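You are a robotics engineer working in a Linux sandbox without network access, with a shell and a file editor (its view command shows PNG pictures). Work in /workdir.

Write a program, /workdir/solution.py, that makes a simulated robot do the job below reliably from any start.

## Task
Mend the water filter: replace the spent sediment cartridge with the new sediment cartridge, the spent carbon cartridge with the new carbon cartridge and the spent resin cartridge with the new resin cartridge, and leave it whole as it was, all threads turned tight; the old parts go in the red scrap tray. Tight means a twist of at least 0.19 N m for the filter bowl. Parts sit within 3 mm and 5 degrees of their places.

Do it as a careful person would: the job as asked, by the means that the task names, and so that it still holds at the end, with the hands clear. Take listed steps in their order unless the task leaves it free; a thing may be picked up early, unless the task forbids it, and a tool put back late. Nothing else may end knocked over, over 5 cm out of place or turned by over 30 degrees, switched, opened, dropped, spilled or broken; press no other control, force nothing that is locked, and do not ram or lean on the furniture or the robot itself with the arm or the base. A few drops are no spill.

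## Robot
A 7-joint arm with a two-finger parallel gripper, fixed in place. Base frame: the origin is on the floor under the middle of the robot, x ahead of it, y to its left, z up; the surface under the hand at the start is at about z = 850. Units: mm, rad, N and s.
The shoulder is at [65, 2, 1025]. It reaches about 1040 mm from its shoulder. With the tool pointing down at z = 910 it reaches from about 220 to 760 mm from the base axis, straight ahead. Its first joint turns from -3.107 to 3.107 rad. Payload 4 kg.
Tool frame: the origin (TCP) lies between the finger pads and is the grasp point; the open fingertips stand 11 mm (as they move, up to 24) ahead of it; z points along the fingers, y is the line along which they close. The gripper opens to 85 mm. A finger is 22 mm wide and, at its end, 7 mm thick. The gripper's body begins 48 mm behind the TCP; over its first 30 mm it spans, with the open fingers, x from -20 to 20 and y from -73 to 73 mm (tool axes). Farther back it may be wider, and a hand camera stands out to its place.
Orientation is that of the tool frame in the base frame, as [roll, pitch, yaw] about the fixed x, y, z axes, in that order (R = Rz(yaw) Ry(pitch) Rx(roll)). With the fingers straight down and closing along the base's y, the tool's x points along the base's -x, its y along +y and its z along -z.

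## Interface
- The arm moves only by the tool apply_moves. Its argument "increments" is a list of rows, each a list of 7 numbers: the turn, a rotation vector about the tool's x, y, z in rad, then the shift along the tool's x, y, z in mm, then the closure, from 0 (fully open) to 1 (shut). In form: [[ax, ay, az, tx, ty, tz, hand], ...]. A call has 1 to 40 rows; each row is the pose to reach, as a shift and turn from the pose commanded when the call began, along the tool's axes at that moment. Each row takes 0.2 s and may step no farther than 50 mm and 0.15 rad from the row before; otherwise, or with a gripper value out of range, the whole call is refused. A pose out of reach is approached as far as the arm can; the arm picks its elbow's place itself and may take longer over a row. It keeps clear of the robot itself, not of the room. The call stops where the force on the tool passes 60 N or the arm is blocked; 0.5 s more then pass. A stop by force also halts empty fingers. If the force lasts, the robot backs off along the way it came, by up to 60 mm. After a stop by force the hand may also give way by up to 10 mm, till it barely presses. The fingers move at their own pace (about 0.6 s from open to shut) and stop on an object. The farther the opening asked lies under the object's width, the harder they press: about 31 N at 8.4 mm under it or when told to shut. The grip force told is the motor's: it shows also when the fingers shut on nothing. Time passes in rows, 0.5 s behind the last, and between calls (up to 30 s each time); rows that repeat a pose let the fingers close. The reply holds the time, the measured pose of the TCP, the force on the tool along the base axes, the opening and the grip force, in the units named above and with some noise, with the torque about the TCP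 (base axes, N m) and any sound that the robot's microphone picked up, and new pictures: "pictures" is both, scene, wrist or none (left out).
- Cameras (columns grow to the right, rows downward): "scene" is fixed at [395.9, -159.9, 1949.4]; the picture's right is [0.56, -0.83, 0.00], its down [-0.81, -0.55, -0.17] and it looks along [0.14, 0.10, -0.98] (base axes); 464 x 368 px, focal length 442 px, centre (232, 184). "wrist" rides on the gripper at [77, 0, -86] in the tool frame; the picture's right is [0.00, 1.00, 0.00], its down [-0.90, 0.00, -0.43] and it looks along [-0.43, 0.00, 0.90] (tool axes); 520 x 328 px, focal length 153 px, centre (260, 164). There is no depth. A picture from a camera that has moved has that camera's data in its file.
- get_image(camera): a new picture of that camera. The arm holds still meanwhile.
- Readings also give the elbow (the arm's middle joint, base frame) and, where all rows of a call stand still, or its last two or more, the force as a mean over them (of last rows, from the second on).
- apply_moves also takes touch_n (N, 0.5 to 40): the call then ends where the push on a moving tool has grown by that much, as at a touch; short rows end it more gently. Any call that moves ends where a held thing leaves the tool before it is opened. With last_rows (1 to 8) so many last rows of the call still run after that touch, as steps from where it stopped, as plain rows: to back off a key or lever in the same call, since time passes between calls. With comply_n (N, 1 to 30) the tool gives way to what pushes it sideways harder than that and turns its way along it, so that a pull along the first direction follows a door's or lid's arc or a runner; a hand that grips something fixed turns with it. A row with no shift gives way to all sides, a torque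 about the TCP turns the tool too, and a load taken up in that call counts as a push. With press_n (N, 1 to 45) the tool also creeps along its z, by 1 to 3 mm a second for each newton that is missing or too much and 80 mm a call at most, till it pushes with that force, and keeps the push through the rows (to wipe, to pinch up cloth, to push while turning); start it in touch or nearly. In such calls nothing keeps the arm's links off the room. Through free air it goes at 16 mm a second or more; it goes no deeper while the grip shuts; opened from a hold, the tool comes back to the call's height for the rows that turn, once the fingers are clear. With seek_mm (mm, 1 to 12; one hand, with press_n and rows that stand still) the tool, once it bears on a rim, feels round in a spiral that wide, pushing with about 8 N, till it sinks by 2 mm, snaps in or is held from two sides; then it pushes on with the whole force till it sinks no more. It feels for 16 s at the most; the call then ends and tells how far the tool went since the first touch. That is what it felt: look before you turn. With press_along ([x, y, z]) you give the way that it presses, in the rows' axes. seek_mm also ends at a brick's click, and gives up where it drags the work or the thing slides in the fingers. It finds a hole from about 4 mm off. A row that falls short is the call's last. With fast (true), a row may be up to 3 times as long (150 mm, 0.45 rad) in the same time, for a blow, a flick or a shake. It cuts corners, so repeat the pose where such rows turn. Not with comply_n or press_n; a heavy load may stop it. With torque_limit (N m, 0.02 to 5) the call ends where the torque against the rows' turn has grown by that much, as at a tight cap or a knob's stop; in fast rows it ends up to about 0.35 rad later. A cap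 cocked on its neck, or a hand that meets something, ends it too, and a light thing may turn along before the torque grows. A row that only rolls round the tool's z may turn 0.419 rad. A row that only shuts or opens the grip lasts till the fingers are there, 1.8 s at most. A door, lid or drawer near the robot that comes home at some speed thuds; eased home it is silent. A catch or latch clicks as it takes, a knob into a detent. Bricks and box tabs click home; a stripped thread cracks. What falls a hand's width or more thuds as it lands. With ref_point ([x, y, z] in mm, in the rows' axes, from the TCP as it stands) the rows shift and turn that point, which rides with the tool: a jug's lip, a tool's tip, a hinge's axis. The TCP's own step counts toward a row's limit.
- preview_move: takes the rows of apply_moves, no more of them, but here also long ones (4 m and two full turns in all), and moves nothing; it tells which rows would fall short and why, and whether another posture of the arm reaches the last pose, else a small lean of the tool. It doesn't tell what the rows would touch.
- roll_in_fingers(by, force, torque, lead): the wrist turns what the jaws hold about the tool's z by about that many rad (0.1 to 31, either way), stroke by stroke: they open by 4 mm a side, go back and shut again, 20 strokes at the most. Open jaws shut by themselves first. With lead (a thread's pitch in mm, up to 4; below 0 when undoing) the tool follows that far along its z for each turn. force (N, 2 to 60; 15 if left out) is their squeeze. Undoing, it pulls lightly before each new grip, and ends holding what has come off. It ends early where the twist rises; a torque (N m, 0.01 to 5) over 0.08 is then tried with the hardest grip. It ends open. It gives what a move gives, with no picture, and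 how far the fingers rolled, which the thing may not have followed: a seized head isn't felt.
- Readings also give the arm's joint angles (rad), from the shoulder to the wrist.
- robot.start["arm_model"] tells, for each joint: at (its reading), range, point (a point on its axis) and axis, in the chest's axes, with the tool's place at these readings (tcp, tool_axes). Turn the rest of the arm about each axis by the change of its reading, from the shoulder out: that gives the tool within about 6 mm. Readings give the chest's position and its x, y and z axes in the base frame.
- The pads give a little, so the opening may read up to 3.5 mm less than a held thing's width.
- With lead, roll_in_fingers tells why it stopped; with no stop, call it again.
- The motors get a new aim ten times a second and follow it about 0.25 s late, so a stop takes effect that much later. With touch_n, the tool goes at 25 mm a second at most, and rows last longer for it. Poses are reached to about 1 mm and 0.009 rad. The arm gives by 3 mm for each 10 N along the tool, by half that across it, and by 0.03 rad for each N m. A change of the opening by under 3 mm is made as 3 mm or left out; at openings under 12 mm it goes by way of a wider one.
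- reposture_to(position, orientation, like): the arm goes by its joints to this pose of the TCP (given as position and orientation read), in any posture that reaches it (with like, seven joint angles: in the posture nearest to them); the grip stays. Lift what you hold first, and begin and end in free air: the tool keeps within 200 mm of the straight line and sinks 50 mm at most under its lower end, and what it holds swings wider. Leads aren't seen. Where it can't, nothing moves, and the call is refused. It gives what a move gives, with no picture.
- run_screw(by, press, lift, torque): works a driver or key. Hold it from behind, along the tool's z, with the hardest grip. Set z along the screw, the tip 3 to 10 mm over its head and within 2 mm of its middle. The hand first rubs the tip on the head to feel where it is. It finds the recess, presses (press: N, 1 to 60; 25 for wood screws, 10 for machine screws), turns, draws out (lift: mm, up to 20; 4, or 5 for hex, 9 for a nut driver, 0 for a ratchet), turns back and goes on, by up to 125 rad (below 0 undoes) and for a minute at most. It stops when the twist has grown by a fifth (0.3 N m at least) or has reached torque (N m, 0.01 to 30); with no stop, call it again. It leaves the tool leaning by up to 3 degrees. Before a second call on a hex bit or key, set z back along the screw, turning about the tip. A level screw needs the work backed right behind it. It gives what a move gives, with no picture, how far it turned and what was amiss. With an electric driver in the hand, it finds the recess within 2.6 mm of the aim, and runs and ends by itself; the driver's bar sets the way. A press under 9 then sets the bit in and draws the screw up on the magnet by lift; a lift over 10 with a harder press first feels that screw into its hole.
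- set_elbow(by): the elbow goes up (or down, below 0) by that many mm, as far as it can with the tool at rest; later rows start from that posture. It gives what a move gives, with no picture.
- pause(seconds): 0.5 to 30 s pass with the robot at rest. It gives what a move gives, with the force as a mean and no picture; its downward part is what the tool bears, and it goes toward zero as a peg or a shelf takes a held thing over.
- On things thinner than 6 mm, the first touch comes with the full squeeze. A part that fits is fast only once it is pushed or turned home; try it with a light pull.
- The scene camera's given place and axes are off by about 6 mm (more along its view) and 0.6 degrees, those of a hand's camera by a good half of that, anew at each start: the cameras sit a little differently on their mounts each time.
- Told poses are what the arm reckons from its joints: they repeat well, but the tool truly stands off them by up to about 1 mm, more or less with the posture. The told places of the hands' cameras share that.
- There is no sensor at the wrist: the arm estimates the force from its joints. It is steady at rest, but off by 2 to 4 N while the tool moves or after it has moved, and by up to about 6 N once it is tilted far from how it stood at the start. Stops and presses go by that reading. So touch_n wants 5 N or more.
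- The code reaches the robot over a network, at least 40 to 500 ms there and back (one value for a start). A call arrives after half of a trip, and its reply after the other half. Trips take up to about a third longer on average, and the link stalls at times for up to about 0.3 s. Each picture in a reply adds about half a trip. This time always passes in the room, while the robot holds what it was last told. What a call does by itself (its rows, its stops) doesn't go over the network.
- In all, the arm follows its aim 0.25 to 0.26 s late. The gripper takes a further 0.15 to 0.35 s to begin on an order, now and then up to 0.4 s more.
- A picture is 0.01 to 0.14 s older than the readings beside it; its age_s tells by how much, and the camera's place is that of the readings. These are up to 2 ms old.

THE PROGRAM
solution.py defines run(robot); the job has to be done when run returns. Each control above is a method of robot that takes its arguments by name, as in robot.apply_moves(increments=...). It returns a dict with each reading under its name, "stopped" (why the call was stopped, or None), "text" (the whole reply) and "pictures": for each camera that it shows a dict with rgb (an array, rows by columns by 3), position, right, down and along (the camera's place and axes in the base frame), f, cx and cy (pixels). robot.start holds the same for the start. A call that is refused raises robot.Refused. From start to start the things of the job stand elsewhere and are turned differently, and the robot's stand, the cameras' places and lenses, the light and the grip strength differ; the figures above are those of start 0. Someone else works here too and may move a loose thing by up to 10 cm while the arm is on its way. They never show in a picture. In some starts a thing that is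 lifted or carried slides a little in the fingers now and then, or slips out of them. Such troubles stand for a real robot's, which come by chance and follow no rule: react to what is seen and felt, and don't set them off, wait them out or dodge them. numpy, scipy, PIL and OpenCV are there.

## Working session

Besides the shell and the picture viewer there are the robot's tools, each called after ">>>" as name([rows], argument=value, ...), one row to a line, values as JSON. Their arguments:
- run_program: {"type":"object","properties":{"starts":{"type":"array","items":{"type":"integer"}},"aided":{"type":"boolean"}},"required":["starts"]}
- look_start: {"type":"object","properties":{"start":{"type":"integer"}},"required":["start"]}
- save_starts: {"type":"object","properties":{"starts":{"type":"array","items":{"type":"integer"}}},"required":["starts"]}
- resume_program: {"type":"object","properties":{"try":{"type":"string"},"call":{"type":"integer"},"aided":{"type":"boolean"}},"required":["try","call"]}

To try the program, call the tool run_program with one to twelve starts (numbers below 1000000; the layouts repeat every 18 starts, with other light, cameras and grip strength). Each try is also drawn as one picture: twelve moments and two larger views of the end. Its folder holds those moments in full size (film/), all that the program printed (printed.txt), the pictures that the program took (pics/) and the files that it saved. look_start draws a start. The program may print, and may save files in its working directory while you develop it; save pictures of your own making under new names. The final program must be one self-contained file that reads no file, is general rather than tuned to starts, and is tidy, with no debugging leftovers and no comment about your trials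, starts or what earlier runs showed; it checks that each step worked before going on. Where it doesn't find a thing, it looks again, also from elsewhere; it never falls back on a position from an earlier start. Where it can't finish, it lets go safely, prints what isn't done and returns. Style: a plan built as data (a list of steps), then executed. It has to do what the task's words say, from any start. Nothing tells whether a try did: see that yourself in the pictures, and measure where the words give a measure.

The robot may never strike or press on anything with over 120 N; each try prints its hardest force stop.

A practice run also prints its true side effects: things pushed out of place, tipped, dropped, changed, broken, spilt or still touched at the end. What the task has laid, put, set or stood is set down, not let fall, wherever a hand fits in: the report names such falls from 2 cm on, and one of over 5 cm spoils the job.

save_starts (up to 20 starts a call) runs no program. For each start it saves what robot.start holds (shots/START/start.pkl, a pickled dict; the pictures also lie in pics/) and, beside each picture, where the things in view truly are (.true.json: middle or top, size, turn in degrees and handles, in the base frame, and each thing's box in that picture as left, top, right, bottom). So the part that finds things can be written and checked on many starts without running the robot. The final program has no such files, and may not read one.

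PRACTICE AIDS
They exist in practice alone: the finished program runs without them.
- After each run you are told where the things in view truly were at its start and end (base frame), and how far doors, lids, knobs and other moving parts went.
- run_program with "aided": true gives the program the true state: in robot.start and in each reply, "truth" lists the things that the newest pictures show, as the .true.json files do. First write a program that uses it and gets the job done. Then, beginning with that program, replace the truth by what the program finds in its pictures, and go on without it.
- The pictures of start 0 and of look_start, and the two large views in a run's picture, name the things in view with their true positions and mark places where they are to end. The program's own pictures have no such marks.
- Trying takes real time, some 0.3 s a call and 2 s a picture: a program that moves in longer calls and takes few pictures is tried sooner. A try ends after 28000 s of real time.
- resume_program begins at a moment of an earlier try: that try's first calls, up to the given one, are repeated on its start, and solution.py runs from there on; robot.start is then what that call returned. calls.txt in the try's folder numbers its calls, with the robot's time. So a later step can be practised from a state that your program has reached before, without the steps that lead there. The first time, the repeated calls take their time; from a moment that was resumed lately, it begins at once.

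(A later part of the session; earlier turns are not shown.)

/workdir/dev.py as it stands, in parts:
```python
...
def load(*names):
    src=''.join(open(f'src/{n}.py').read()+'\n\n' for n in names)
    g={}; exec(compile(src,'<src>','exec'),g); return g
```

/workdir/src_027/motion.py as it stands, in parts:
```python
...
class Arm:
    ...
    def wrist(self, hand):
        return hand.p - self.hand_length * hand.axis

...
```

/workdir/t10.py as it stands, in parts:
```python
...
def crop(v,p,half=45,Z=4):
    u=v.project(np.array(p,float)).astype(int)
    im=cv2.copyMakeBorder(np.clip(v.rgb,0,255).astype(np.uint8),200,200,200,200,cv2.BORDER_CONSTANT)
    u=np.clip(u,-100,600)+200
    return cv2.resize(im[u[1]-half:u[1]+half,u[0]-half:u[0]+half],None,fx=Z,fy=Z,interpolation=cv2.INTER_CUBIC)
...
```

>>> run_program(starts=[100,101,102,103,104,105,106,107,108,109,110,111], aided=false)

```text
start 100: the program ran to its end; ended at 1160 s after 554 calls; force stops 0; side effects: none; picture: runs/027_start100/film.png
truly, at the start (base frame, mm): water filter base middle [282.0, -533.0, 876.0], turned -94.0 degrees; new sediment cartridge middle [606.0, -343.0, 896.0], turned 60.0 degrees; new carbon cartridge middle [482.0, -469.0, 896.0], turned -91.0 degrees; new resin cartridge middle [465.0, -238.0, 896.0], turned 33.0 degrees; steady bar middle [282.0, -533.0, 995.0], turned -94.0 degrees; filter bowl middle [288.0, -451.0, 943.0], turned -94.0 degrees; filter bowl middle [282.0, -533.0, 943.0], turned -94.0 degrees; filter bowl middle [276.0, -614.0, 943.0], turned -94.0 degrees; spent sediment cartridge middle [288.0, -451.0, 932.0], turned -94.0 degrees; spent carbon cartridge middle [282.0, -533.0, 932.0], turned -94.0 degrees; spent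 resin cartridge middle [276.0, -614.0, 932.0], turned -94.0 degrees; red scrap tray top [130.0, -773.0, 854.0], turned -131.0 degrees; toilet roll middle [124.0, -279.0, 900.0], turned -122.0 degrees; guest soap middle [265.0, -138.0, 862.0], turned -133.0 degrees; new cartridge tray middle [502.0, -304.0, 854.0], turned -135.0 degrees; amber shade middle [392.0, -96.0, 857.0], turned -134.0 degrees
truly, at the end (base frame, mm): water filter base middle [279.0, -532.0, 876.0], turned -93.0 degrees; new sediment cartridge middle [284.0, -450.0, 932.0], turned 53.0 degrees; new carbon cartridge middle [279.0, -531.0, 932.0], turned -110.0 degrees; new resin cartridge middle [274.0, -613.0, 932.0], turned 15.0 degrees; steady bar middle [279.0, -532.0, 995.0], turned -94.0 degrees; filter bowl middle [284.0, -450.0, 943.0], turned -48.0 degrees; filter bowl middle [279.0, -532.0, 943.0], turned -56.0 degrees; filter bowl middle [274.0, -614.0, 943.0], turned -50.0 degrees; spent sediment cartridge middle [156.0, -710.0, 900.0], turned -136.0 degrees; spent carbon cartridge middle [192.0, -738.0, 900.0], turned -83.0 degrees; spent resin cartridge middle [113.0, -759.0, 900.0], turned -135.0 degrees; red scrap tray top [130.0, -773.0, 854.0], turned -131.0 degrees; toilet roll middle [124.0, -279.0, 900.0], turned -122.0 degrees; empty shampoo bottle middle [67.0, -477.0, 907.0], turned -138.0 degrees; guest soap middle [265.0, -138.0, 862.0], turned -133.0 degrees; nail lamp start button middle [400.0, -685.0, 958.0], slid to -0.0 (shut 0.0, open 3.0)
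truly, parts that move: nail lamp start button slides from 0 (shut) to 3 (open) mm: -0 at the start, -0 to -0 on the way, -0 at the end; uv sanitizer lid turns from 0 (shut) to 105 (open) degrees: -0 at the start, -0 to -0 on the way, -0 at the end; uv sanitizer start button slides from 0 (shut) to 3 (open) mm: -0 at the start, -0 to -0 on the way, -0 at the end; battery tester button slides from 0 (shut) to 3 (open) mm: -0 at the start, -0 to -0 on the way, -0 at the end; toothbrush button slides from 0 (shut) to 3 (open) mm: -0 at the start, -0 to -0 on the way, -0 at the end; saturday lid of the weekly pill box turns from 0 (shut) to 120 (open) degrees: -0 at the start, -0 to -0 on the way, -0 at the end; friday lid of the weekly pill box turns from 0 (shut) to 120 (open) degrees: -0 at the start, -0 to -0 on the way, -0 at the end
The filter is mended.

start 101: the program ran to its end; ended at 1076 s after 553 calls; force stops 0; side effects: none; picture: runs/027_start101/film.png
truly, at the start (base frame, mm): water filter base middle [537.0, -77.0, 876.0], turned -66.0 degrees; new sediment cartridge middle [671.0, 159.0, 896.0], turned -121.0 degrees; new carbon cartridge middle [594.0, 194.0, 901.0], turned -55.0 degrees; new resin cartridge middle [489.0, 109.0, 896.0], turned 75.0 degrees; steady bar middle [537.0, -77.0, 995.0], turned -66.0 degrees; filter bowl middle [504.0, -2.0, 943.0], turned -66.0 degrees; filter bowl middle [537.0, -77.0, 943.0], turned -66.0 degrees; filter bowl middle [571.0, -151.0, 943.0], turned -66.0 degrees; spent sediment cartridge middle [504.0, -2.0, 932.0], turned -66.0 degrees; spent carbon cartridge middle [537.0, -77.0, 932.0], turned -66.0 degrees; spent resin cartridge middle [571.0, -151.0, 932.0], turned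 -66.0 degrees; red scrap tray top [625.0, -358.0, 854.0], turned -90.0 degrees; toilet roll middle [285.0, -10.0, 900.0], turned -77.0 degrees; empty shampoo bottle middle [385.0, -190.0, 907.0], turned -93.0 degrees; guest soap middle [285.0, 190.0, 862.0], turned -88.0 degrees; nail lamp start button middle [767.0, -101.0, 958.0], slid to -0.0 (shut 0.0, open 3.0)
truly, at the end (base frame, mm): water filter base middle [531.0, -79.0, 876.0], turned -77.0 degrees; steady bar middle [531.0, -79.0, 995.0], turned -76.0 degrees; filter bowl middle [512.0, 1.0, 943.0], turned -30.0 degrees; filter bowl middle [531.0, -79.0, 943.0], turned -31.0 degrees; filter bowl middle [550.0, -159.0, 943.0], turned -31.0 degrees; spent sediment cartridge middle [604.0, -291.0, 900.0], turned -93.0 degrees; spent carbon cartridge middle [646.0, -425.0, 900.0], turned -95.0 degrees; spent resin cartridge middle [607.0, -358.0, 900.0], turned -113.0 degrees; empty shampoo bottle middle [385.0, -190.0, 907.0], turned -93.0 degrees; toilet roll middle [285.0, -10.0, 900.0], turned -77.0 degrees; nail lamp start button middle [767.0, -101.0, 958.0], slid to -0.0 (shut 0.0, open 3.0); nail lamp middle [800.0, -65.0, 903.0], turned -90.0 degrees
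truly, parts that move: nail lamp start button slides from 0 (shut) to 3 (open) mm: -0 at the start, -0 to -0 on the way, -0 at the end; uv sanitizer start button slides from 0 (shut) to 3 (open) mm: -0 at the start, -0 to -0 on the way, -0 at the end; uv sanitizer lid turns from 0 (shut) to 105 (open) degrees: -0 at the start, -0 to -0 on the way, -0 at the end; battery tester button slides from 0 (shut) to 3 (open) mm: -0 at the start, -0 to -0 on the way, -0 at the end; ultrasonic cleaner lid turns from 0 (shut) to 105 (open) degrees: -0 at the start, -0 to -0 on the way, -0 at the end; saturday lid of the weekly pill box turns from 0 (shut) to 120 (open) degrees: -0 at the start, -0 to -0 on the way, -0 at the end
The filter is mended.

start 102: the program ran to its end; ended at 1034 s after 536 calls; force stops 0; side effects: none; picture: runs/027_start102/film.png
truly, at the start (base frame, mm): water filter base middle [682.0, -50.0, 876.0], turned -130.0 degrees; new sediment cartridge middle [593.0, 203.0, 896.0], turned -36.0 degrees; new carbon cartridge middle [587.0, 323.0, 896.0], turned 63.0 degrees; new resin cartridge middle [765.0, 188.0, 896.0], turned 22.0 degrees; steady bar middle [682.0, -50.0, 995.0], turned -130.0 degrees; filter bowl middle [736.0, 13.0, 943.0], turned -130.0 degrees; filter bowl middle [682.0, -50.0, 943.0], turned -130.0 degrees; filter bowl middle [629.0, -112.0, 943.0], turned -130.0 degrees; spent sediment cartridge middle [736.0, 13.0, 932.0], turned -130.0 degrees; spent carbon cartridge middle [682.0, -50.0, 932.0], turned -130.0 degrees; spent resin cartridge middle [629.0, -112.0, 932.0], turned -130.0 degrees; red scrap tray top [675.0, -316.0, 854.0], turned -99.0 degrees; toilet roll middle [385.0,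 40.0, 900.0], turned -77.0 degrees; guest soap middle [385.0, 240.0, 862.0], turned -88.0 degrees; amber shade middle [445.0, 360.0, 857.0], turned -89.0 degrees; empty shampoo bottle middle [485.0, -140.0, 907.0], turned -93.0 degrees
truly, at the end (base frame, mm): water filter base middle [697.0, -63.0, 876.0], turned -116.0 degrees; new sediment cartridge middle [734.0, 11.0, 932.0], turned -18.0 degrees; new carbon cartridge middle [697.0, -63.0, 932.0], turned 48.0 degrees; new resin cartridge middle [662.0, -137.0, 932.0], turned -5.0 degrees; steady bar middle [697.0, -63.0, 995.0], turned -115.0 degrees; filter bowl middle [733.0, 11.0, 943.0], turned -109.0 degrees; filter bowl middle [697.0, -63.0, 943.0], turned -69.0 degrees; filter bowl middle [662.0, -137.0, 943.0], turned -68.0 degrees; spent sediment cartridge middle [663.0, -246.0, 900.0], turned -139.0 degrees; spent carbon cartridge middle [645.0, -377.0, 900.0], turned 171.0 degrees; spent resin cartridge middle [652.0, -312.0, 900.0], turned -131.0 degrees; red scrap tray top [675.0, -316.0, 854.0], turned -99.0 degrees; empty shampoo bottle middle [485.0, -140.0, 907.0], turned -93.0 degrees; toilet roll middle [385.0, 40.0, 900.0], turned -77.0 degrees; guest soap middle [385.0, 240.0, 862.0], turned -88.0 degrees
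truly, parts that move: nail lamp start button slides from 0 (shut) to 3 (open) mm: -0 at the start, -0 to -0 on the way, -0 at the end; uv sanitizer lid turns from 0 (shut) to 105 (open) degrees: -0 at the start, -0 to -0 on the way, -0 at the end; uv sanitizer start button slides from 0 (shut) to 3 (open) mm: -0 at the start, -0 to -0 on the way, -0 at the end; saturday lid of the weekly pill box turns from 0 (shut) to 120 (open) degrees: -0 at the start, -0 to -0 on the way, -0 at the end; friday lid of the weekly pill box turns from 0 (shut) to 120 (open) degrees: -0 at the start, -0 to -0 on the way, -0 at the end; battery tester button slides from 0 (shut) to 3 (open) mm: -0 at the start, -0 to -0 on the way, -0 at the end
The filter is mended.

start 103: the program ran to its end; ended at 1080 s after 542 calls; force stops 0; side effects: none; picture: runs/027_start103/film.png
truly, at the start (base frame, mm): water filter base middle [508.0, -51.0, 876.0], turned -87.0 degrees; new sediment cartridge middle [665.0, 227.0, 896.0], turned -23.0 degrees; new carbon cartridge middle [585.0, 361.0, 901.0], turned -176.0 degrees; new resin cartridge middle [489.0, 328.0, 896.0], turned -69.0 degrees; steady bar middle [508.0, -51.0, 995.0], turned -87.0 degrees; filter bowl middle [504.0, 30.0, 943.0], turned -87.0 degrees; filter bowl middle [508.0, -51.0, 943.0], turned -87.0 degrees; filter bowl middle [513.0, -133.0, 943.0], turned -87.0 degrees; spent sediment cartridge middle [504.0, 30.0, 932.0], turned -87.0 degrees; spent carbon cartridge middle [508.0, -51.0, 932.0], turned -87.0 degrees; spent resin cartridge middle [513.0, -133.0, 932.0], turned -87.0 degrees; red scrap tray top [621.0, -311.0, 854.0], turned -91.0 degrees; empty shampoo bottle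 middle [385.0, -140.0, 907.0], turned -93.0 degrees; toilet roll middle [285.0, 40.0, 900.0], turned -77.0 degrees; nail lamp start button middle [767.0, -51.0, 958.0], slid to -0.0 (shut 0.0, open 3.0); red scrap tray middle [621.0, -311.0, 865.0], turned -91.0 degrees
truly, at the end (base frame, mm): water filter base middle [504.0, -50.0, 876.0], turned -90.0 degrees; new sediment cartridge middle [503.0, 33.0, 932.0], turned 180.0 degrees; steady bar middle [504.0, -50.0, 995.0], turned -90.0 degrees; filter bowl middle [503.0, 32.0, 943.0], turned 2.0 degrees; filter bowl middle [504.0, -50.0, 943.0], turned -66.0 degrees; filter bowl middle [504.0, -132.0, 943.0], turned -21.0 degrees; spent sediment cartridge middle [603.0, -244.0, 900.0], turned -114.0 degrees; spent carbon cartridge middle [623.0, -376.0, 900.0], turned -139.0 degrees; spent resin cartridge middle [601.0, -310.0, 900.0], turned -103.0 degrees; red scrap tray top [621.0, -311.0, 854.0], turned -91.0 degrees; empty shampoo bottle middle [385.0, -140.0, 907.0], turned -93.0 degrees; toilet roll middle [285.0, 40.0, 900.0], turned -77.0 degrees; nail lamp start button middle [767.0, -51.0, 958.0], slid to -0.0 (shut 0.0, open 3.0); nail lamp middle [800.0, -15.0, 903.0], turned -90.0 degrees; red scrap tray middle [621.0, -311.0, 865.0], turned -91.0 degrees
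truly, parts that move: nail lamp start button slides from 0 (shut) to 3 (open) mm: -0 at the start, -0 to -0 on the way, -0 at the end; uv sanitizer lid turns from 0 (shut) to 105 (open) degrees: -0 at the start, -0 to -0 on the way, -0 at the end; saturday lid of the weekly pill box turns from 0 (shut) to 120 (open) degrees: -0 at the start, -0 to -0 on the way, -0 at the end; uv sanitizer start button slides from 0 (shut) to 3 (open) mm: -0 at the start, -0 to -0 on the way, -0 at the end; battery tester button slides from 0 (shut) to 3 (open) mm: -0 at the start, -0 to -0 on the way, -0 at the end; ultrasonic cleaner lid turns from 0 (shut) to 105 (open) degrees: -0 at the start, -0 to -0 on the way, -0 at the end; friday lid of the weekly pill box turns from 0 (shut) to 120 (open) degrees: -0 at the start, -0 to -0 on the way, -0 at the end
The filter is mended.

start 104: the program ran to its end; ended at 1140 s after 581 calls; force stops 0; side effects: none; picture: runs/027_start104/film.png
truly, at the start (base frame, mm): water filter base middle [514.0, 216.0, 876.0], turned -110.0 degrees; new sediment cartridge middle [671.0, 431.0, 896.0], turned -148.0 degrees; new carbon cartridge middle [488.0, 405.0, 896.0], turned 83.0 degrees; new resin cartridge middle [658.0, 637.0, 896.0], turned -150.0 degrees; steady bar middle [514.0, 216.0, 995.0], turned -110.0 degrees; filter bowl middle [542.0, 293.0, 943.0], turned -110.0 degrees; filter bowl middle [514.0, 216.0, 943.0], turned -110.0 degrees; filter bowl middle [487.0, 139.0, 943.0], turned -110.0 degrees; spent sediment cartridge middle [542.0, 293.0, 932.0], turned -110.0 degrees; spent carbon cartridge middle [514.0, 216.0, 932.0], turned -110.0 degrees; spent resin cartridge middle [487.0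, 139.0, 932.0], turned -110.0 degrees; red scrap tray top [549.0, -59.0, 854.0], turned -87.0 degrees; empty shampoo bottle middle [385.0, 110.0, 907.0], turned -93.0 degrees; red scrap tray middle [549.0, -59.0, 865.0], turned -87.0 degrees; gold ring middle [542.0, -225.0, 857.0], turned 90.0 degrees; silver ring middle [542.0, -260.0, 857.0], turned 90.0 degrees
truly, at the end (base frame, mm): water filter base middle [514.0, 216.0, 876.0], turned -110.0 degrees; new sediment cartridge middle [543.0, 292.0, 932.0], turned -152.0 degrees; new carbon cartridge middle [514.0, 215.0, 932.0], turned -73.0 degrees; new resin cartridge middle [486.0, 139.0, 932.0], turned -110.0 degrees; steady bar middle [514.0, 216.0, 995.0], turned -110.0 degrees; filter bowl middle [542.0, 293.0, 943.0], turned -177.0 degrees; filter bowl middle [514.0, 216.0, 943.0], turned -61.0 degrees; filter bowl middle [486.0, 138.0, 943.0], turned 117.0 degrees; spent sediment cartridge middle [524.0, 6.0, 900.0], turned -141.0 degrees; spent carbon cartridge middle [551.0, -125.0, 900.0], turned -81.0 degrees; spent resin cartridge middle [525.0, -60.0, 900.0], turned -135.0 degrees; red scrap tray top [549.0, -59.0, 854.0], turned -87.0 degrees; empty shampoo bottle middle [385.0, 110.0, 907.0], turned -93.0 degrees; toilet roll middle [285.0, 290.0, 900.0], turned -77.0 degrees; nail lamp start button middle [767.0, 199.0, 958.0], slid to -0.0 (shut 0.0, open 3.0); red scrap tray middle [549.0, -59.0, 865.0], turned -87.0 degrees
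truly, parts that move: nail lamp start button slides from 0 (shut) to 3 (open) mm: -0 at the start, -0 to -0 on the way, -0 at the end; uv sanitizer lid turns from 0 (shut) to 105 (open) degrees: -0 at the start, -0 to -0 on the way, -0 at the end; battery tester button slides from 0 (shut) to 3 (open) mm: -0 at the start, -0 to -0 on the way, -0 at the end; uv sanitizer start button slides from 0 (shut) to 3 (open) mm: -0 at the start, -0 to -0 on the way, -0 at the end; toothbrush button slides from 0 (shut) to 3 (open) mm: -0 at the start, -0 to -0 on the way, -0 at the end
put the steady bar back: the steady bar is not where it was
The filter is mended.

start 105: the program ran to its end; ended at 1064 s after 545 calls; force stops 0; side effects: none; picture: runs/027_start105/film.png
truly, at the start (base frame, mm): water filter base middle [583.0, -119.0, 876.0], turned -116.0 degrees; new sediment cartridge middle [485.0, 307.0, 896.0], turned 176.0 degrees; new carbon cartridge middle [596.0, 147.0, 901.0], turned -148.0 degrees; new resin cartridge middle [584.0, 216.0, 901.0], turned -175.0 degrees; steady bar middle [583.0, -119.0, 995.0], turned -116.0 degrees; filter bowl middle [619.0, -45.0, 943.0], turned -116.0 degrees; filter bowl middle [583.0, -119.0, 943.0], turned -116.0 degrees; filter bowl middle [547.0, -192.0, 943.0], turned -116.0 degrees; spent sediment cartridge middle [619.0, -45.0, 932.0], turned -116.0 degrees; spent carbon cartridge middle [583.0, -119.0, 932.0], turned -116.0 degrees; spent resin cartridge middle [547.0, -192.0, 932.0], turned -116.0 degrees; red scrap tray top [584.0, -405.0, 854.0], turned -111.0 degrees; empty shampoo bottle middle [385.0, -240.0, 907.0], turned -93.0 degrees; toilet roll middle [285.0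, -60.0, 900.0], turned -77.0 degrees; red scrap tray middle [584.0, -405.0, 865.0], turned -111.0 degrees; nail lamp start button middle [767.0, -151.0, 958.0], slid to -0.0 (shut 0.0, open 3.0)
truly, at the end (base frame, mm): water filter base middle [583.0, -118.0, 876.0], turned -116.0 degrees; new sediment cartridge middle [619.0, -45.0, 932.0], turned 113.0 degrees; new carbon cartridge middle [583.0, -119.0, 932.0], turned 111.0 degrees; new resin cartridge middle [548.0, -192.0, 932.0], turned 169.0 degrees; steady bar middle [583.0, -119.0, 995.0], turned -115.0 degrees; filter bowl middle [619.0, -45.0, 943.0], turned -46.0 degrees; filter bowl middle [583.0, -118.0, 943.0], turned -70.0 degrees; filter bowl middle [547.0, -192.0, 943.0], turned -115.0 degrees; spent sediment cartridge middle [585.0, -335.0, 900.0], turned -144.0 degrees; spent carbon cartridge middle [540.0, -461.0, 900.0], turned -32.0 degrees; spent resin cartridge middle [562.0, -396.0, 900.0], turned -132.0 degrees; empty shampoo bottle middle [385.0, -240.0, 907.0], turned -93.0 degrees; toilet roll middle [285.0, -60.0, 900.0], turned -77.0 degrees; nail lamp start button middle [767.0, -151.0, 958.0], slid to -0.0 (shut 0.0, open 3.0); guest soap middle [285.0, 140.0, 862.0], turned -88.0 degrees
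truly, parts that move: nail lamp start button slides from 0 (shut) to 3 (open) mm: -0 at the start, -0 to -0 on the way, -0 at the end; uv sanitizer lid turns from 0 (shut) to 105 (open) degrees: -0 at the start, -0 to -0 on the way, -0 at the end; uv sanitizer start button slides from 0 (shut) to 3 (open) mm: -0 at the start, -0 to -0 on the way, -0 at the end; saturday lid of the weekly pill box turns from 0 (shut) to 120 (open) degrees: -0 at the start, -0 to -0 on the way, -0 at the end; friday lid of the weekly pill box turns from 0 (shut) to 120 (open) degrees: -0 at the start, -0 to -0 on the way, -0 at the end; thursday lid of the weekly pill box turns from 0 (shut) to 120 (open) degrees: -0 at the start, -0 to -0 on the way, -0 at the end; battery tester button slides from 0 (shut) to 3 (open) mm: -0 at the start, -0 to -0 on the way, -0 at the end; toothbrush button slides from 0 (shut) to 3 (open) mm: -0 at the start, -0 to -0 on the way, -0 at the end
The filter is mended.

start 106: the program ran to its end; ended at 1251 s after 541 calls; force stops 0; side effects: none; picture: runs/027_start106/film.png
truly, at the start (base frame, mm): water filter base middle [527.0, -46.0, 876.0], turned -109.0 degrees; new sediment cartridge middle [487.0, 301.0, 896.0], turned -178.0 degrees; new carbon cartridge middle [660.0, 263.0, 896.0], turned -95.0 degrees; new resin cartridge middle [490.0, 165.0, 896.0], turned -178.0 degrees; steady bar middle [527.0, -46.0, 995.0], turned -109.0 degrees; filter bowl middle [554.0, 32.0, 943.0], turned -109.0 degrees; filter bowl middle [527.0, -46.0, 943.0], turned -109.0 degrees; filter bowl middle [500.0, -123.0, 943.0], turned -109.0 degrees; spent sediment cartridge middle [554.0, 32.0, 932.0], turned -109.0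 degrees; spent carbon cartridge middle [527.0, -46.0, 932.0], turned -109.0 degrees; spent resin cartridge middle [500.0, -123.0, 932.0], turned -109.0 degrees; red scrap tray top [578.0, -317.0, 854.0], turned -80.0 degrees; guest soap middle [285.0, 240.0, 862.0], turned -88.0 degrees; amber shade middle [345.0, 360.0, 857.0], turned -89.0 degrees; toilet roll middle [285.0, 40.0, 900.0], turned -77.0 degrees; new cartridge tray middle [570.0, 290.0, 854.0], turned -90.0 degrees
truly, at the end (base frame, mm): water filter base middle [526.0, -46.0, 876.0], turned -110.0 degrees; new sediment cartridge middle [554.0, 30.0, 932.0], turned 173.0 degrees; new carbon cartridge middle [527.0, -46.0, 932.0], turned -171.0 degrees; new resin cartridge middle [499.0, -123.0, 932.0], turned 145.0 degrees; steady bar middle [526.0, -47.0, 995.0], turned -110.0 degrees; filter bowl middle [554.0, 31.0, 943.0], turned -63.0 degrees; filter bowl middle [526.0, -46.0, 943.0], turned -61.0 degrees; filter bowl middle [499.0, -123.0, 943.0], turned -64.0 degrees; spent sediment cartridge middle [544.0, -256.0, 900.0], turned -141.0 degrees; spent carbon cartridge middle [610.0, -380.0, 900.0], turned -69.0 degrees; spent resin cartridge middle [555.0, -323.0, 900.0], turned -126.0 degrees; red scrap tray top [578.0, -317.0, 854.0], turned -80.0 degrees; empty shampoo bottle middle [385.0, -140.0, 907.0], turned -93.0 degrees; toilet roll middle [285.0, 40.0, 900.0], turned -77.0 degrees; nail lamp start button middle [767.0, -51.0, 958.0], slid to -0.0 (shut 0.0, open 3.0); red scrap tray middle [578.0, -317.0, 865.0], turned -80.0 degrees
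truly, parts that move: nail lamp start button slides from 0 (shut) to 3 (open) mm: -0 at the start, -0 to -0 on the way, -0 at the end; uv sanitizer lid turns from 0 (shut) to 105 (open) degrees: -0 at the start, -0 to -0 on the way, -0 at the end; saturday lid of the weekly pill box turns from 0 (shut) to 120 (open) degrees: -0 at the start, -0 to -0 on the way, -0 at the end; friday lid of the weekly pill box turns from 0 (shut) to 120 (open) degrees: -0 at the start, -0 to -0 on the way, -0 at the end; ultrasonic cleaner lid turns from 0 (shut) to 105 (open) degrees: -0 at the start, -0 to -0 on the way, -0 at the end; uv sanitizer start button slides from 0 (shut) to 3 (open) mm: -0 at the start, -0 to -0 on the way, -0 at the end; battery tester button slides from 0 (shut) to 3 (open) mm: -0 at the start, -0 to -0 on the way, -0 at the end
The filter is mended.

start 107: the program ran to its end; ended at 1180 s after 609 calls; force stops 0; side effects: none; picture: runs/027_start107/film.png
truly, at the start (base frame, mm): water filter base middle [550.0, -104.0, 876.0], turned -88.0 degrees; new sediment cartridge middle [723.0, 109.0, 896.0], turned -77.0 degrees; new carbon cartridge middle [710.0, 326.0, 896.0], turned 26.0 degrees; new resin cartridge middle [718.0, 230.0, 896.0], turned -142.0 degrees; steady bar middle [550.0, -104.0, 995.0], turned -88.0 degrees; filter bowl middle [548.0, -22.0, 943.0], turned -88.0 degrees; filter bowl middle [550.0, -104.0, 943.0], turned -88.0 degrees; filter bowl middle [553.0, -186.0, 943.0], turned -88.0 degrees; spent sediment cartridge middle [548.0, -22.0, 932.0], turned -88.0 degrees; spent carbon cartridge middle [550.0, -104.0, 932.0], turned -88.0 degrees; spent resin cartridge middle [553.0,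 -186.0, 932.0], turned -88.0 degrees; red scrap tray top [625.0, -373.0, 854.0], turned -89.0 degrees; empty shampoo bottle middle [435.0, -190.0, 907.0], turned -93.0 degrees; toilet roll middle [335.0, -10.0, 900.0], turned -77.0 degrees; red scrap tray middle [625.0, -373.0, 865.0], turned -89.0 degrees
truly, at the end (base frame, mm): water filter base middle [548.0, -103.0, 876.0], turned -89.0 degrees; new sediment cartridge middle [547.0, -22.0, 932.0], turned 48.0 degrees; steady bar middle [549.0, -103.0, 995.0], turned -90.0 degrees; filter bowl middle [547.0, -21.0, 943.0], turned -47.0 degrees; filter bowl middle [548.0, -103.0, 943.0], turned 7.0 degrees; filter bowl middle [549.0, -185.0, 943.0], turned -45.0 degrees; spent sediment cartridge middle [601.0, -308.0, 900.0], turned -116.0 degrees; spent carbon cartridge middle [603.0, -374.0, 900.0], turned -112.0 degrees; spent resin cartridge middle [647.0, -440.0, 900.0], turned -155.0 degrees; red scrap tray top [625.0, -373.0, 854.0], turned -89.0 degrees; empty shampoo bottle middle [435.0, -190.0, 907.0], turned -93.0 degrees; toilet roll middle [335.0, -10.0, 900.0], turned -77.0 degrees; nail lamp start button middle [817.0, -101.0, 958.0], slid to -0.0 (shut 0.0, open 3.0); guest soap middle [335.0, 190.0, 862.0], turned -88.0 degrees
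truly, parts that move: nail lamp start button slides from 0 (shut) to 3 (open) mm: -0 at the start, -0 to -0 on the way, -0 at the end; uv sanitizer lid turns from 0 (shut) to 105 (open) degrees: -0 at the start, -0 to -0 on the way, -0 at the end; uv sanitizer start button slides from 0 (shut) to 3 (open) mm: -0 at the start, -0 to -0 on the way, -0 at the end; battery tester button slides from 0 (shut) to 3 (open) mm: -0 at the start, -0 to -0 on the way, -0 at the end; toothbrush button slides from 0 (shut) to 3 (open) mm: -0 at the start, -0 to -0 on the way, -0 at the end
take the steady bar off: it slipped out of the fingers
take the steady bar off: the filter is not to be seen
unscrew the carbon bowl and stand it aside: it slipped out of the fingers
The filter is mended.

start 108: the program ran to its end; ended at 1065 s after 540 calls; force stops 0; side effects: none; picture: runs/027_start108/film.png
truly, at the start (base frame, mm): water filter base middle [585.0, -44.0, 876.0], turned -90.0 degrees; new sediment cartridge middle [685.0, 203.0, 896.0], turned -127.0 degrees; new carbon cartridge middle [538.0, 329.0, 896.0], turned -125.0 degrees; new resin cartridge middle [719.0, 329.0, 896.0], turned -13.0 degrees; steady bar middle [585.0, -44.0, 995.0], turned -90.0 degrees; filter bowl middle [585.0, 38.0, 943.0], turned -90.0 degrees; filter bowl middle [585.0, -44.0, 943.0], turned -90.0 degrees; filter bowl middle [585.0, -126.0, 943.0], turned -90.0 degrees; spent sediment cartridge middle [585.0, 38.0, 932.0], turned -90.0 degrees; spent carbon cartridge middle [585.0, -44.0, 932.0], turned -90.0 degrees; spent resin cartridge middle [585.0, -126.0, 932.0], turned -90.0 degrees; red scrap tray top [605.0, -321.0, 854.0], turned -87.0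 degrees; toilet roll middle [335.0, 40.0, 900.0], turned -77.0 degrees; empty shampoo bottle middle [435.0, -140.0, 907.0], turned -93.0 degrees; guest soap middle [335.0, 240.0, 862.0], turned -88.0 degrees
truly, at the end (base frame, mm): water filter base middle [584.0, -44.0, 876.0], turned -90.0 degrees; new sediment cartridge middle [584.0, 37.0, 932.0], turned -119.0 degrees; new carbon cartridge middle [584.0, -44.0, 932.0], turned -165.0 degrees; new resin cartridge middle [584.0, -126.0, 932.0], turned -6.0 degrees; steady bar middle [584.0, -45.0, 995.0], turned -89.0 degrees; filter bowl middle [584.0, 38.0, 943.0], turned -43.0 degrees; filter bowl middle [584.0, -44.0, 943.0], turned -44.0 degrees; filter bowl middle [584.0, -126.0, 943.0], turned -42.0 degrees; spent sediment cartridge middle [580.0, -256.0, 900.0], turned -120.0 degrees; spent carbon cartridge middle [581.0, -323.0, 900.0], turned -117.0 degrees; spent resin cartridge middle [607.0, -391.0, 900.0], turned 3.0 degrees; red scrap tray top [605.0, -321.0, 854.0], turned -87.0 degrees; empty shampoo bottle middle [435.0, -140.0, 907.0], turned -93.0 degrees; toilet roll middle [335.0, 40.0, 900.0], turned -77.0 degrees; nail lamp start button middle [817.0, -51.0, 958.0], slid to -0.0 (shut 0.0, open 3.0); guest soap middle [335.0, 240.0, 862.0], turned -88.0 degrees
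truly, parts that move: nail lamp start button slides from 0 (shut) to 3 (open) mm: -0 at the start, -0 to -0 on the way, -0 at the end; uv sanitizer start button slides from 0 (shut) to 3 (open) mm: -0 at the start, -0 to -0 on the way, -0 at the end; uv sanitizer lid turns from 0 (shut) to 105 (open) degrees: -0 at the start, -0 to -0 on the way, -0 at the end; battery tester button slides from 0 (shut) to 3 (open) mm: -0 at the start, -0 to -0 on the way, -0 at the end; saturday lid of the weekly pill box turns from 0 (shut) to 120 (open) degrees: -0 at the start, -0 to -0 on the way, -0 at the end; friday lid of the weekly pill box turns from 0 (shut) to 120 (open) degrees: -0 at the start, -0 to -0 on the way, -0 at the end; toothbrush button slides from 0 (shut) to 3 (open) mm: -0 at the start, -0 to -0 on the way, -0 at the end
The filter is mended.

start 109: the program ran to its end; ended at 1153 s after 542 calls; force stops 0; side effects: none; picture: runs/027_start109/film.png
truly, at the start (base frame, mm): water filter base middle [608.0, -132.0, 876.0], turned -80.0 degrees; new sediment cartridge middle [658.0, 72.0, 896.0], turned 55.0 degrees; new carbon cartridge middle [487.0, 180.0, 896.0], turned -141.0 degrees; new resin cartridge middle [665.0, 179.0, 896.0], turned -61.0 degrees; steady bar middle [608.0, -132.0, 995.0], turned -80.0 degrees; filter bowl middle [594.0, -51.0, 943.0], turned -80.0 degrees; filter bowl middle [608.0, -132.0, 943.0], turned -80.0 degrees; filter bowl middle [622.0, -212.0, 943.0], turned -80.0 degrees; spent sediment cartridge middle [594.0, -51.0, 932.0], turned -80.0 degrees; spent carbon cartridge middle [608.0, -132.0, 932.0], turned -80.0 degrees; spent resin cartridge middle [622.0, -212.0, 932.0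], turned -80.0 degrees; red scrap tray top [606.0, -406.0, 854.0], turned -76.0 degrees; empty shampoo bottle middle [385.0, -240.0, 907.0], turned -93.0 degrees; toilet roll middle [285.0, -60.0, 900.0], turned -77.0 degrees; red scrap tray middle [606.0, -406.0, 865.0], turned -76.0 degrees; nail lamp start button middle [767.0, -151.0, 958.0], slid to -0.0 (shut 0.0, open 3.0)
truly, at the end (base frame, mm): water filter base middle [608.0, -132.0, 876.0], turned -80.0 degrees; new sediment cartridge middle [594.0, -51.0, 932.0], turned 43.0 degrees; new carbon cartridge middle [608.0, -131.0, 932.0], turned -155.0 degrees; new resin cartridge middle [621.0, -213.0, 932.0], turned -99.0 degrees; steady bar middle [608.0, -131.0, 995.0], turned -81.0 degrees; filter bowl middle [594.0, -51.0, 943.0], turned -33.0 degrees; filter bowl middle [608.0, -132.0, 943.0], turned -35.0 degrees; filter bowl middle [621.0, -212.0, 943.0], turned -32.0 degrees; spent sediment cartridge middle [567.0, -349.0, 900.0], turned -110.0 degrees; spent carbon cartridge middle [599.0, -473.0, 900.0], turned -108.0 degrees; spent resin cartridge middle [609.0, -335.0, 900.0], turned -68.0 degrees; red scrap tray top [606.0, -406.0, 854.0], turned -76.0 degrees; empty shampoo bottle middle [385.0, -240.0, 907.0], turned -93.0 degrees; toilet roll middle [285.0, -60.0, 900.0], turned -77.0 degrees; nail lamp start button middle [767.0, -151.0, 958.0], slid to -0.0 (shut 0.0, open 3.0); guest soap middle [285.0, 140.0, 862.0], turned -88.0 degrees
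truly, parts that move: nail lamp start button slides from 0 (shut) to 3 (open) mm: -0 at the start, -0 to -0 on the way, -0 at the end; uv sanitizer lid turns from 0 (shut) to 105 (open) degrees: -0 at the start, -0 to -0 on the way, -0 at the end; uv sanitizer start button slides from 0 (shut) to 3 (open) mm: -0 at the start, -0 to -0 on the way, -0 at the end; battery tester button slides from 0 (shut) to 3 (open) mm: -0 at the start, -0 to -0 on the way, -0 at the end; saturday lid of the weekly pill box turns from 0 (shut) to 120 (open) degrees: -0 at the start, -0 to -0 on the way, -0 at the end
The filter is mended.

start 110: the program ran to its end; ended at 1194 s after 545 calls; force stops 0; side effects: none; picture: runs/027_start110/film.png
truly, at the start (base frame, mm): water filter base middle [561.0, -98.0, 876.0], turned -70.0 degrees; new sediment cartridge middle [537.0, 139.0, 901.0], turned 17.0 degrees; new carbon cartridge middle [655.0, 129.0, 896.0], turned -112.0 degrees; new resin cartridge middle [506.0, 268.0, 901.0], turned -139.0 degrees; steady bar middle [561.0, -98.0, 995.0], turned -70.0 degrees; filter bowl middle [532.0, -21.0, 943.0], turned -70.0 degrees; filter bowl middle [561.0, -98.0, 943.0], turned -70.0 degrees; filter bowl middle [589.0, -175.0, 943.0], turned -70.0 degrees; spent sediment cartridge middle [532.0, -21.0, 932.0], turned -70.0 degrees; spent carbon cartridge middle [561.0, -98.0, 932.0], turned -70.0 degrees; spent resin cartridge middle [589.0, -175.0, 932.0], turned -70.0 degrees; red scrap tray top [577.0, -379.0, 854.0], turned -82.0 degrees; empty shampoo bottle middle [385.0, -240.0, 907.0], turned -93.0 degrees; toilet roll middle [285.0, -60.0, 900.0], turned -77.0 degrees
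truly, at the end (base frame, mm): water filter base middle [559.0, -102.0, 876.0], turned -70.0 degrees; new sediment cartridge middle [532.0, -25.0, 932.0], turned -72.0 degrees; new carbon cartridge middle [560.0, -102.0, 932.0], turned -89.0 degrees; new resin cartridge middle [588.0, -178.0, 932.0], turned 102.0 degrees; steady bar middle [560.0, -102.0, 995.0], turned -70.0 degrees; filter bowl middle [531.0, -25.0, 943.0], turned 91.0 degrees; filter bowl middle [559.0, -102.0, 943.0], turned -1.0 degrees; filter bowl middle [587.0, -179.0, 943.0], turned -26.0 degrees; spent sediment cartridge middle [566.0, -312.0, 900.0], turned -98.0 degrees; spent carbon cartridge middle [563.0, -449.0, 900.0], turned -77.0 degrees; spent resin cartridge middle [554.0, -385.0, 900.0], turned -89.0 degrees; red scrap tray top [577.0, -379.0, 854.0], turned -82.0 degrees; toilet roll middle [285.0, -60.0, 900.0], turned -77.0 degrees; empty shampoo bottle middle [385.0, -240.0, 907.0], turned -93.0 degrees; nail lamp start button middle [767.0, -151.0, 958.0], slid to -0.0 (shut 0.0, open 3.0); guest soap middle [285.0, 140.0, 862.0], turned -88.0 degrees
truly, parts that move: nail lamp start button slides from 0 (shut) to 3 (open) mm: -0 at the start, -0 to -0 on the way, -0 at the end; saturday lid of the weekly pill box turns from 0 (shut) to 120 (open) degrees: -0 at the start, -0 to -0 on the way, -0 at the end; friday lid of the weekly pill box turns from 0 (shut) to 120 (open) degrees: -0 at the start, -0 to -0 on the way, -0 at the end; thursday lid of the weekly pill box turns from 0 (shut) to 120 (open) degrees: -0 at the start, -0 to -0 on the way, -0 at the end; uv sanitizer lid turns from 0 (shut) to 105 (open) degrees: -0 at the start, -0 to -0 on the way, -0 at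 the end; uv sanitizer start button slides from 0 (shut) to 3 (open) mm: -0 at the start, -0 to -0 on the way, -0 at the end; battery tester button slides from 0 (shut) to 3 (open) mm: -0 at the start, -0 to -0 on the way, -0 at the end
The filter is mended.

start 111: the program ran to its end; ended at 1059 s after 538 calls; force stops 0; side effects: none; picture: runs/027_start111/film.png
truly, at the start (base frame, mm): water filter base middle [587.0, -41.0, 876.0], turned -63.0 degrees; new sediment cartridge middle [688.0, 230.0, 896.0], turned 49.0 degrees; new carbon cartridge middle [668.0, 302.0, 896.0], turned -34.0 degrees; new resin cartridge middle [488.0, 231.0, 896.0], turned 86.0 degrees; steady bar middle [587.0, -41.0, 995.0], turned -63.0 degrees; filter bowl middle [549.0, 32.0, 943.0], turned -63.0 degrees; filter bowl middle [587.0, -41.0, 943.0], turned -63.0 degrees; filter bowl middle [625.0, -114.0, 943.0], turned -63.0 degrees; spent resin cartridge middle [625.0, -114.0, 932.0], turned -63.0 degrees; red scrap tray top [621.0, -314.0, 854.0], turned -102.0 degrees; guest soap middle [285.0, 240.0, 862.0], turned -88.0 degrees; toilet roll middle [285.0, 40.0, 900.0], turned -77.0 degrees; amber shade middle [345.0, 360.0, 857.0], turned -89.0 degrees
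truly, at the end (base frame, mm): water filter base middle [586.0, -42.0, 876.0], turned -63.0 degrees; new sediment cartridge middle [548.0, 32.0, 932.0], turned -82.0 degrees; new carbon cartridge middle [587.0, -41.0, 932.0], turned -42.0 degrees; new resin cartridge middle [624.0, -115.0, 932.0], turned 69.0 degrees; steady bar middle [586.0, -41.0, 995.0], turned -63.0 degrees; filter bowl middle [549.0, 31.0, 943.0], turned -16.0 degrees; filter bowl middle [586.0, -42.0, 943.0], turned -17.0 degrees; filter bowl middle [624.0, -115.0, 943.0], turned -20.0 degrees; spent sediment cartridge middle [589.0, -374.0, 900.0], turned -98.0 degrees; spent carbon cartridge middle [615.0, -246.0, 900.0], turned -128.0 degrees; spent resin cartridge middle [598.0, -308.0, 900.0], turned -104.0 degrees; red scrap tray top [621.0, -314.0, 854.0], turned -102.0 degrees; empty shampoo bottle middle [385.0, -140.0, 907.0], turned -93.0 degrees; toilet roll middle [285.0, 40.0, 900.0], turned -77.0 degrees; nail lamp start button middle [767.0, -51.0, 958.0], slid to -0.0 (shut 0.0, open 3.0); nail lamp middle [800.0, -15.0, 903.0], turned -90.0 degrees
truly, parts that move: saturday lid of the weekly pill box turns from 0 (shut) to 120 (open) degrees: -0 at the start, -0 to -0 on the way, -0 at the end; friday lid of the weekly pill box turns from 0 (shut) to 120 (open) degrees: -0 at the start, -0 to -0 on the way, -0 at the end; nail lamp start button slides from 0 (shut) to 3 (open) mm: -0 at the start, -0 to -0 on the way, -0 at the end; uv sanitizer lid turns from 0 (shut) to 105 (open) degrees: -0 at the start, -0 to -0 on the way, -0 at the end; uv sanitizer start button slides from 0 (shut) to 3 (open) mm: -0 at the start, -0 to -0 on the way, -0 at the end; battery tester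 button slides from 0 (shut) to 3 (open) mm: -0 at the start, -0 to -0 on the way, -0 at the end
The filter is mended.
```

```bash
cd /workdir && python3 - <<'EOF'
from PIL import Image
import glob
ims=[]
for s in (101,103,107,102):
    f=sorted(glob.glob(f'runs/027_start{s}/pics/*wrist.png'),key=lambda p:int(p.split('/')[-1].split('_')[0]))[-1]
    im=Image.open(f).convert('RGB'); print(f,im.size)
    ims.append(im.crop((130,20,400,220)).resize((675,500),Image.LANCZOS))
o=Image.new('RGB',(1350,1000))
for k,im in enumerate(ims): o.paste(im,(675*(k%2),500*(k//2)))
o.save('v/a.png')
EOF
head -5 runs/027_start102/calls.txt | cut -c1-300; grep -n "torque_limit\|roll_in" runs/027_start102/calls.txt | cut -c1-260 | head -40
```

```text
runs/027_start101/pics/599_wrist.png (520, 328)
runs/027_start103/pics/588_wrist.png (520, 328)
runs/027_start107/pics/655_wrist.png (520, 328)
runs/027_start102/pics/581_wrist.png (520, 328)
1 8.2 s reposture_to
2 9.8 s apply_moves
3 9.8 s get_image
4 9.9 s get_image
5 13.4 s apply_moves
195:195 370.8 s roll_in_fingers
350:350 685.3 s roll_in_fingers
504:504 993.1 s roll_in_fingers
```

View /workdir/v/a.png

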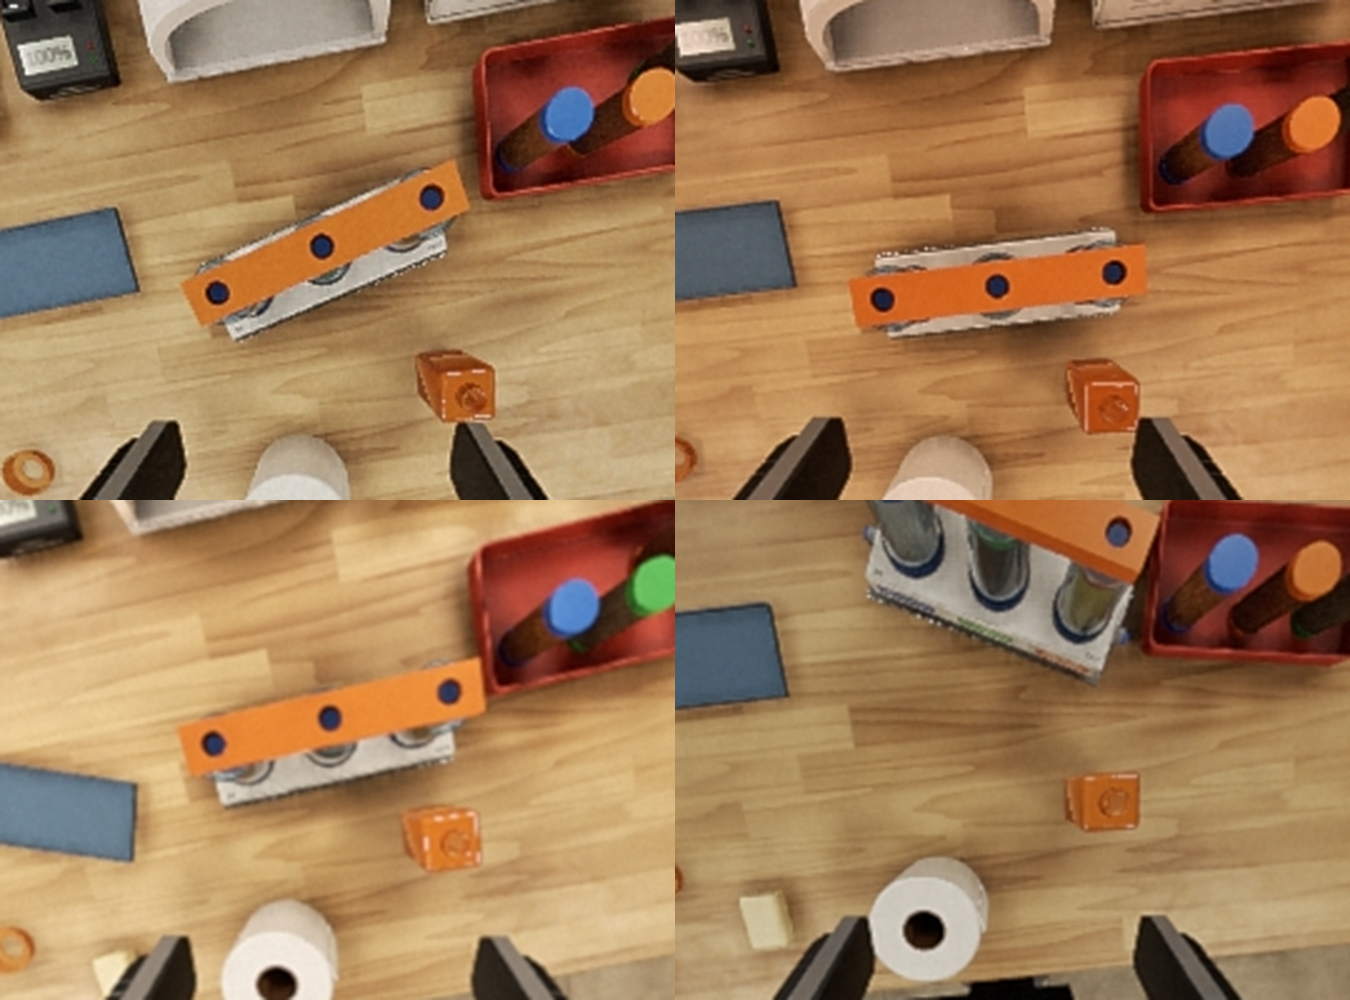

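View /workdir/runs/027_start102/film.png

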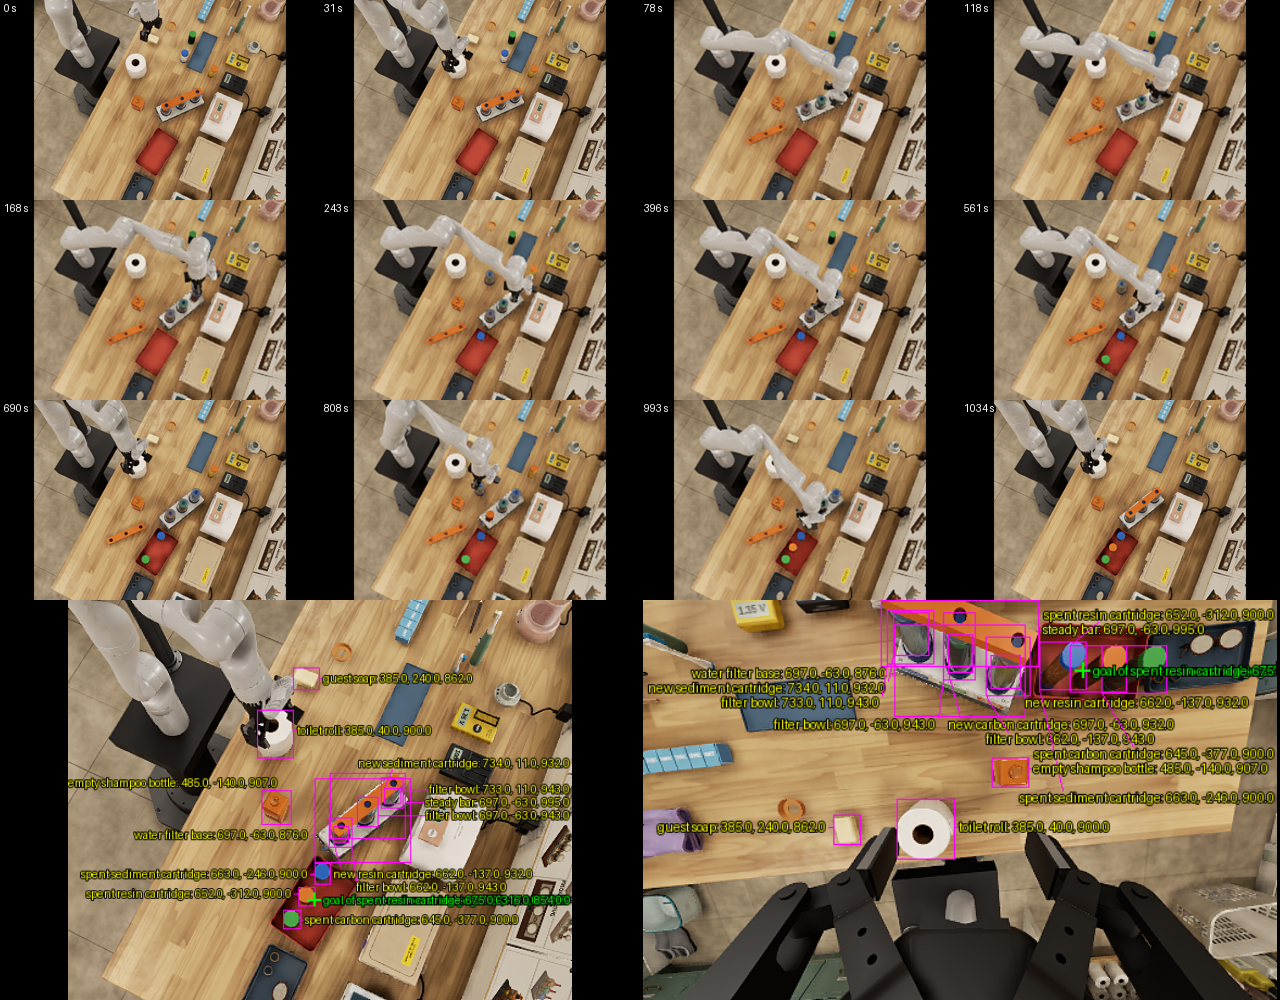

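```bash
cd /workdir && python3 - <<'EOF'
from PIL import Image
import glob,json,numpy as np
ims=[]
base={101:(531,-79),103:(504,-50),107:(548,-103)}
for s,b in base.items():
    fs=sorted(glob.glob(f'runs/027_start{s}/pics/*scene.png'),key=lambda p:int(p.split('/')[-1].split('_')[0]))
    ws=sorted(glob.glob(f'runs/027_start{s}/pics/*wrist.png'),key=lambda p:int(p.split('/')[-1].split('_')[0]))
    n=int(fs[-2].split('/')[-1].split('_')[0])
    w=[f for f in ws if int(f.split('/')[-1].split('_')[0])<n][-1]
    for f,h in ((w,60),(fs[-2],50)):
        j=json.load(open(f.replace('.png','.json'))); d=np.array([*b,930.])-j['position']
        u=j['cx']+j['f']*(d@j['right'])/(d@j['along']); v=j['cy']+j['f']*(d@j['down'])/(d@j['along'])
        ims.append(Image.open(f).convert('RGB').crop((int(u-1.3*h),int(v-h),int(u+1.3*h),int(v+h))).resize((455,350),Image.LANCZOS)); print(f)
o=Image.new('RGB',(1365,700))
for k,im in enumerate(ims): o.paste(im,(455*(k//2),350*(k%2)))
o.save('v/a.png')
EOF
cat src/short.py; printf '_plan=build_plan\ndef build_plan(): return _plan()[:6]\n' > src/first.py; python3 build.py first
```

```text
runs/027_start101/pics/571_wrist.png
runs/027_start101/pics/572_scene.png
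runs/027_start103/pics/560_wrist.png
runs/027_start103/pics/561_scene.png
runs/027_start107/pics/628_wrist.png
runs/027_start107/pics/629_scene.png
_bp=build_plan
def build_plan(): return _bp()[:5]
2026 lines
```

>>> run_program(starts=[102], aided=true)

```text
start 102: the program ran to its end; ended at 182 s after 108 calls; force stops 0; side effects: none; picture: runs/028_start102/film.png
truly, at the start (base frame, mm): water filter base middle [682.0, -50.0, 876.0], turned -130.0 degrees; new sediment cartridge middle [593.0, 203.0, 896.0], turned -36.0 degrees; new carbon cartridge middle [587.0, 323.0, 896.0], turned 63.0 degrees; new resin cartridge middle [765.0, 188.0, 896.0], turned 22.0 degrees; steady bar middle [682.0, -50.0, 995.0], turned -130.0 degrees; filter bowl middle [736.0, 13.0, 943.0], turned -130.0 degrees; filter bowl middle [682.0, -50.0, 943.0], turned -130.0 degrees; filter bowl middle [629.0, -112.0, 943.0], turned -130.0 degrees; spent sediment cartridge middle [736.0, 13.0, 932.0], turned -130.0 degrees; spent carbon cartridge middle [682.0, -50.0, 932.0], turned -130.0 degrees; spent resin cartridge middle [629.0, -112.0, 932.0], turned -130.0 degrees; red scrap tray top [675.0, -316.0, 854.0], turned -99.0 degrees; toilet roll middle [385.0, 40.0, 900.0], turned -77.0 degrees; guest soap middle [385.0, 240.0, 862.0], turned -88.0 degrees; amber shade middle [445.0, 360.0, 857.0], turned -89.0 degrees; empty shampoo bottle middle [485.0, -140.0, 907.0], turned -93.0 degrees
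truly, at the end (base frame, mm): water filter base middle [682.0, -49.0, 876.0], turned -130.0 degrees; new sediment cartridge middle [593.0, 203.0, 896.0], turned -36.0 degrees; new carbon cartridge middle [587.0, 323.0, 896.0], turned 63.0 degrees; new resin cartridge middle [765.0, 188.0, 896.0], turned 22.0 degrees; steady bar middle [492.0, -306.0, 858.0], turned -130.0 degrees; filter bowl middle [568.0, 53.0, 906.0], turned 102.0 degrees; filter bowl middle [682.0, -49.0, 943.0], turned -130.0 degrees; filter bowl middle [629.0, -112.0, 943.0], turned -130.0 degrees; spent sediment cartridge middle [735.0, 14.0, 932.0], turned -130.0 degrees; spent carbon cartridge middle [682.0, -49.0, 932.0], turned -130.0 degrees; spent resin cartridge middle [629.0, -112.0, 932.0], turned -130.0 degrees; red scrap tray top [675.0, -316.0, 854.0], turned -99.0 degrees; toilet roll middle [385.0, 40.0, 900.0], turned -77.0 degrees; empty shampoo bottle middle [485.0, -140.0, 907.0], turned -93.0 degrees; guest soap middle [385.0, 240.0, 862.0], turned -88.0 degrees; new cartridge tray middle [670.0, 290.0, 854.0], turned -90.0 degrees
truly, parts that move: nail lamp start button slides from 0 (shut) to 3 (open) mm: -0 at the start, -0 to -0 on the way, -0 at the end
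The filter is mended.
```

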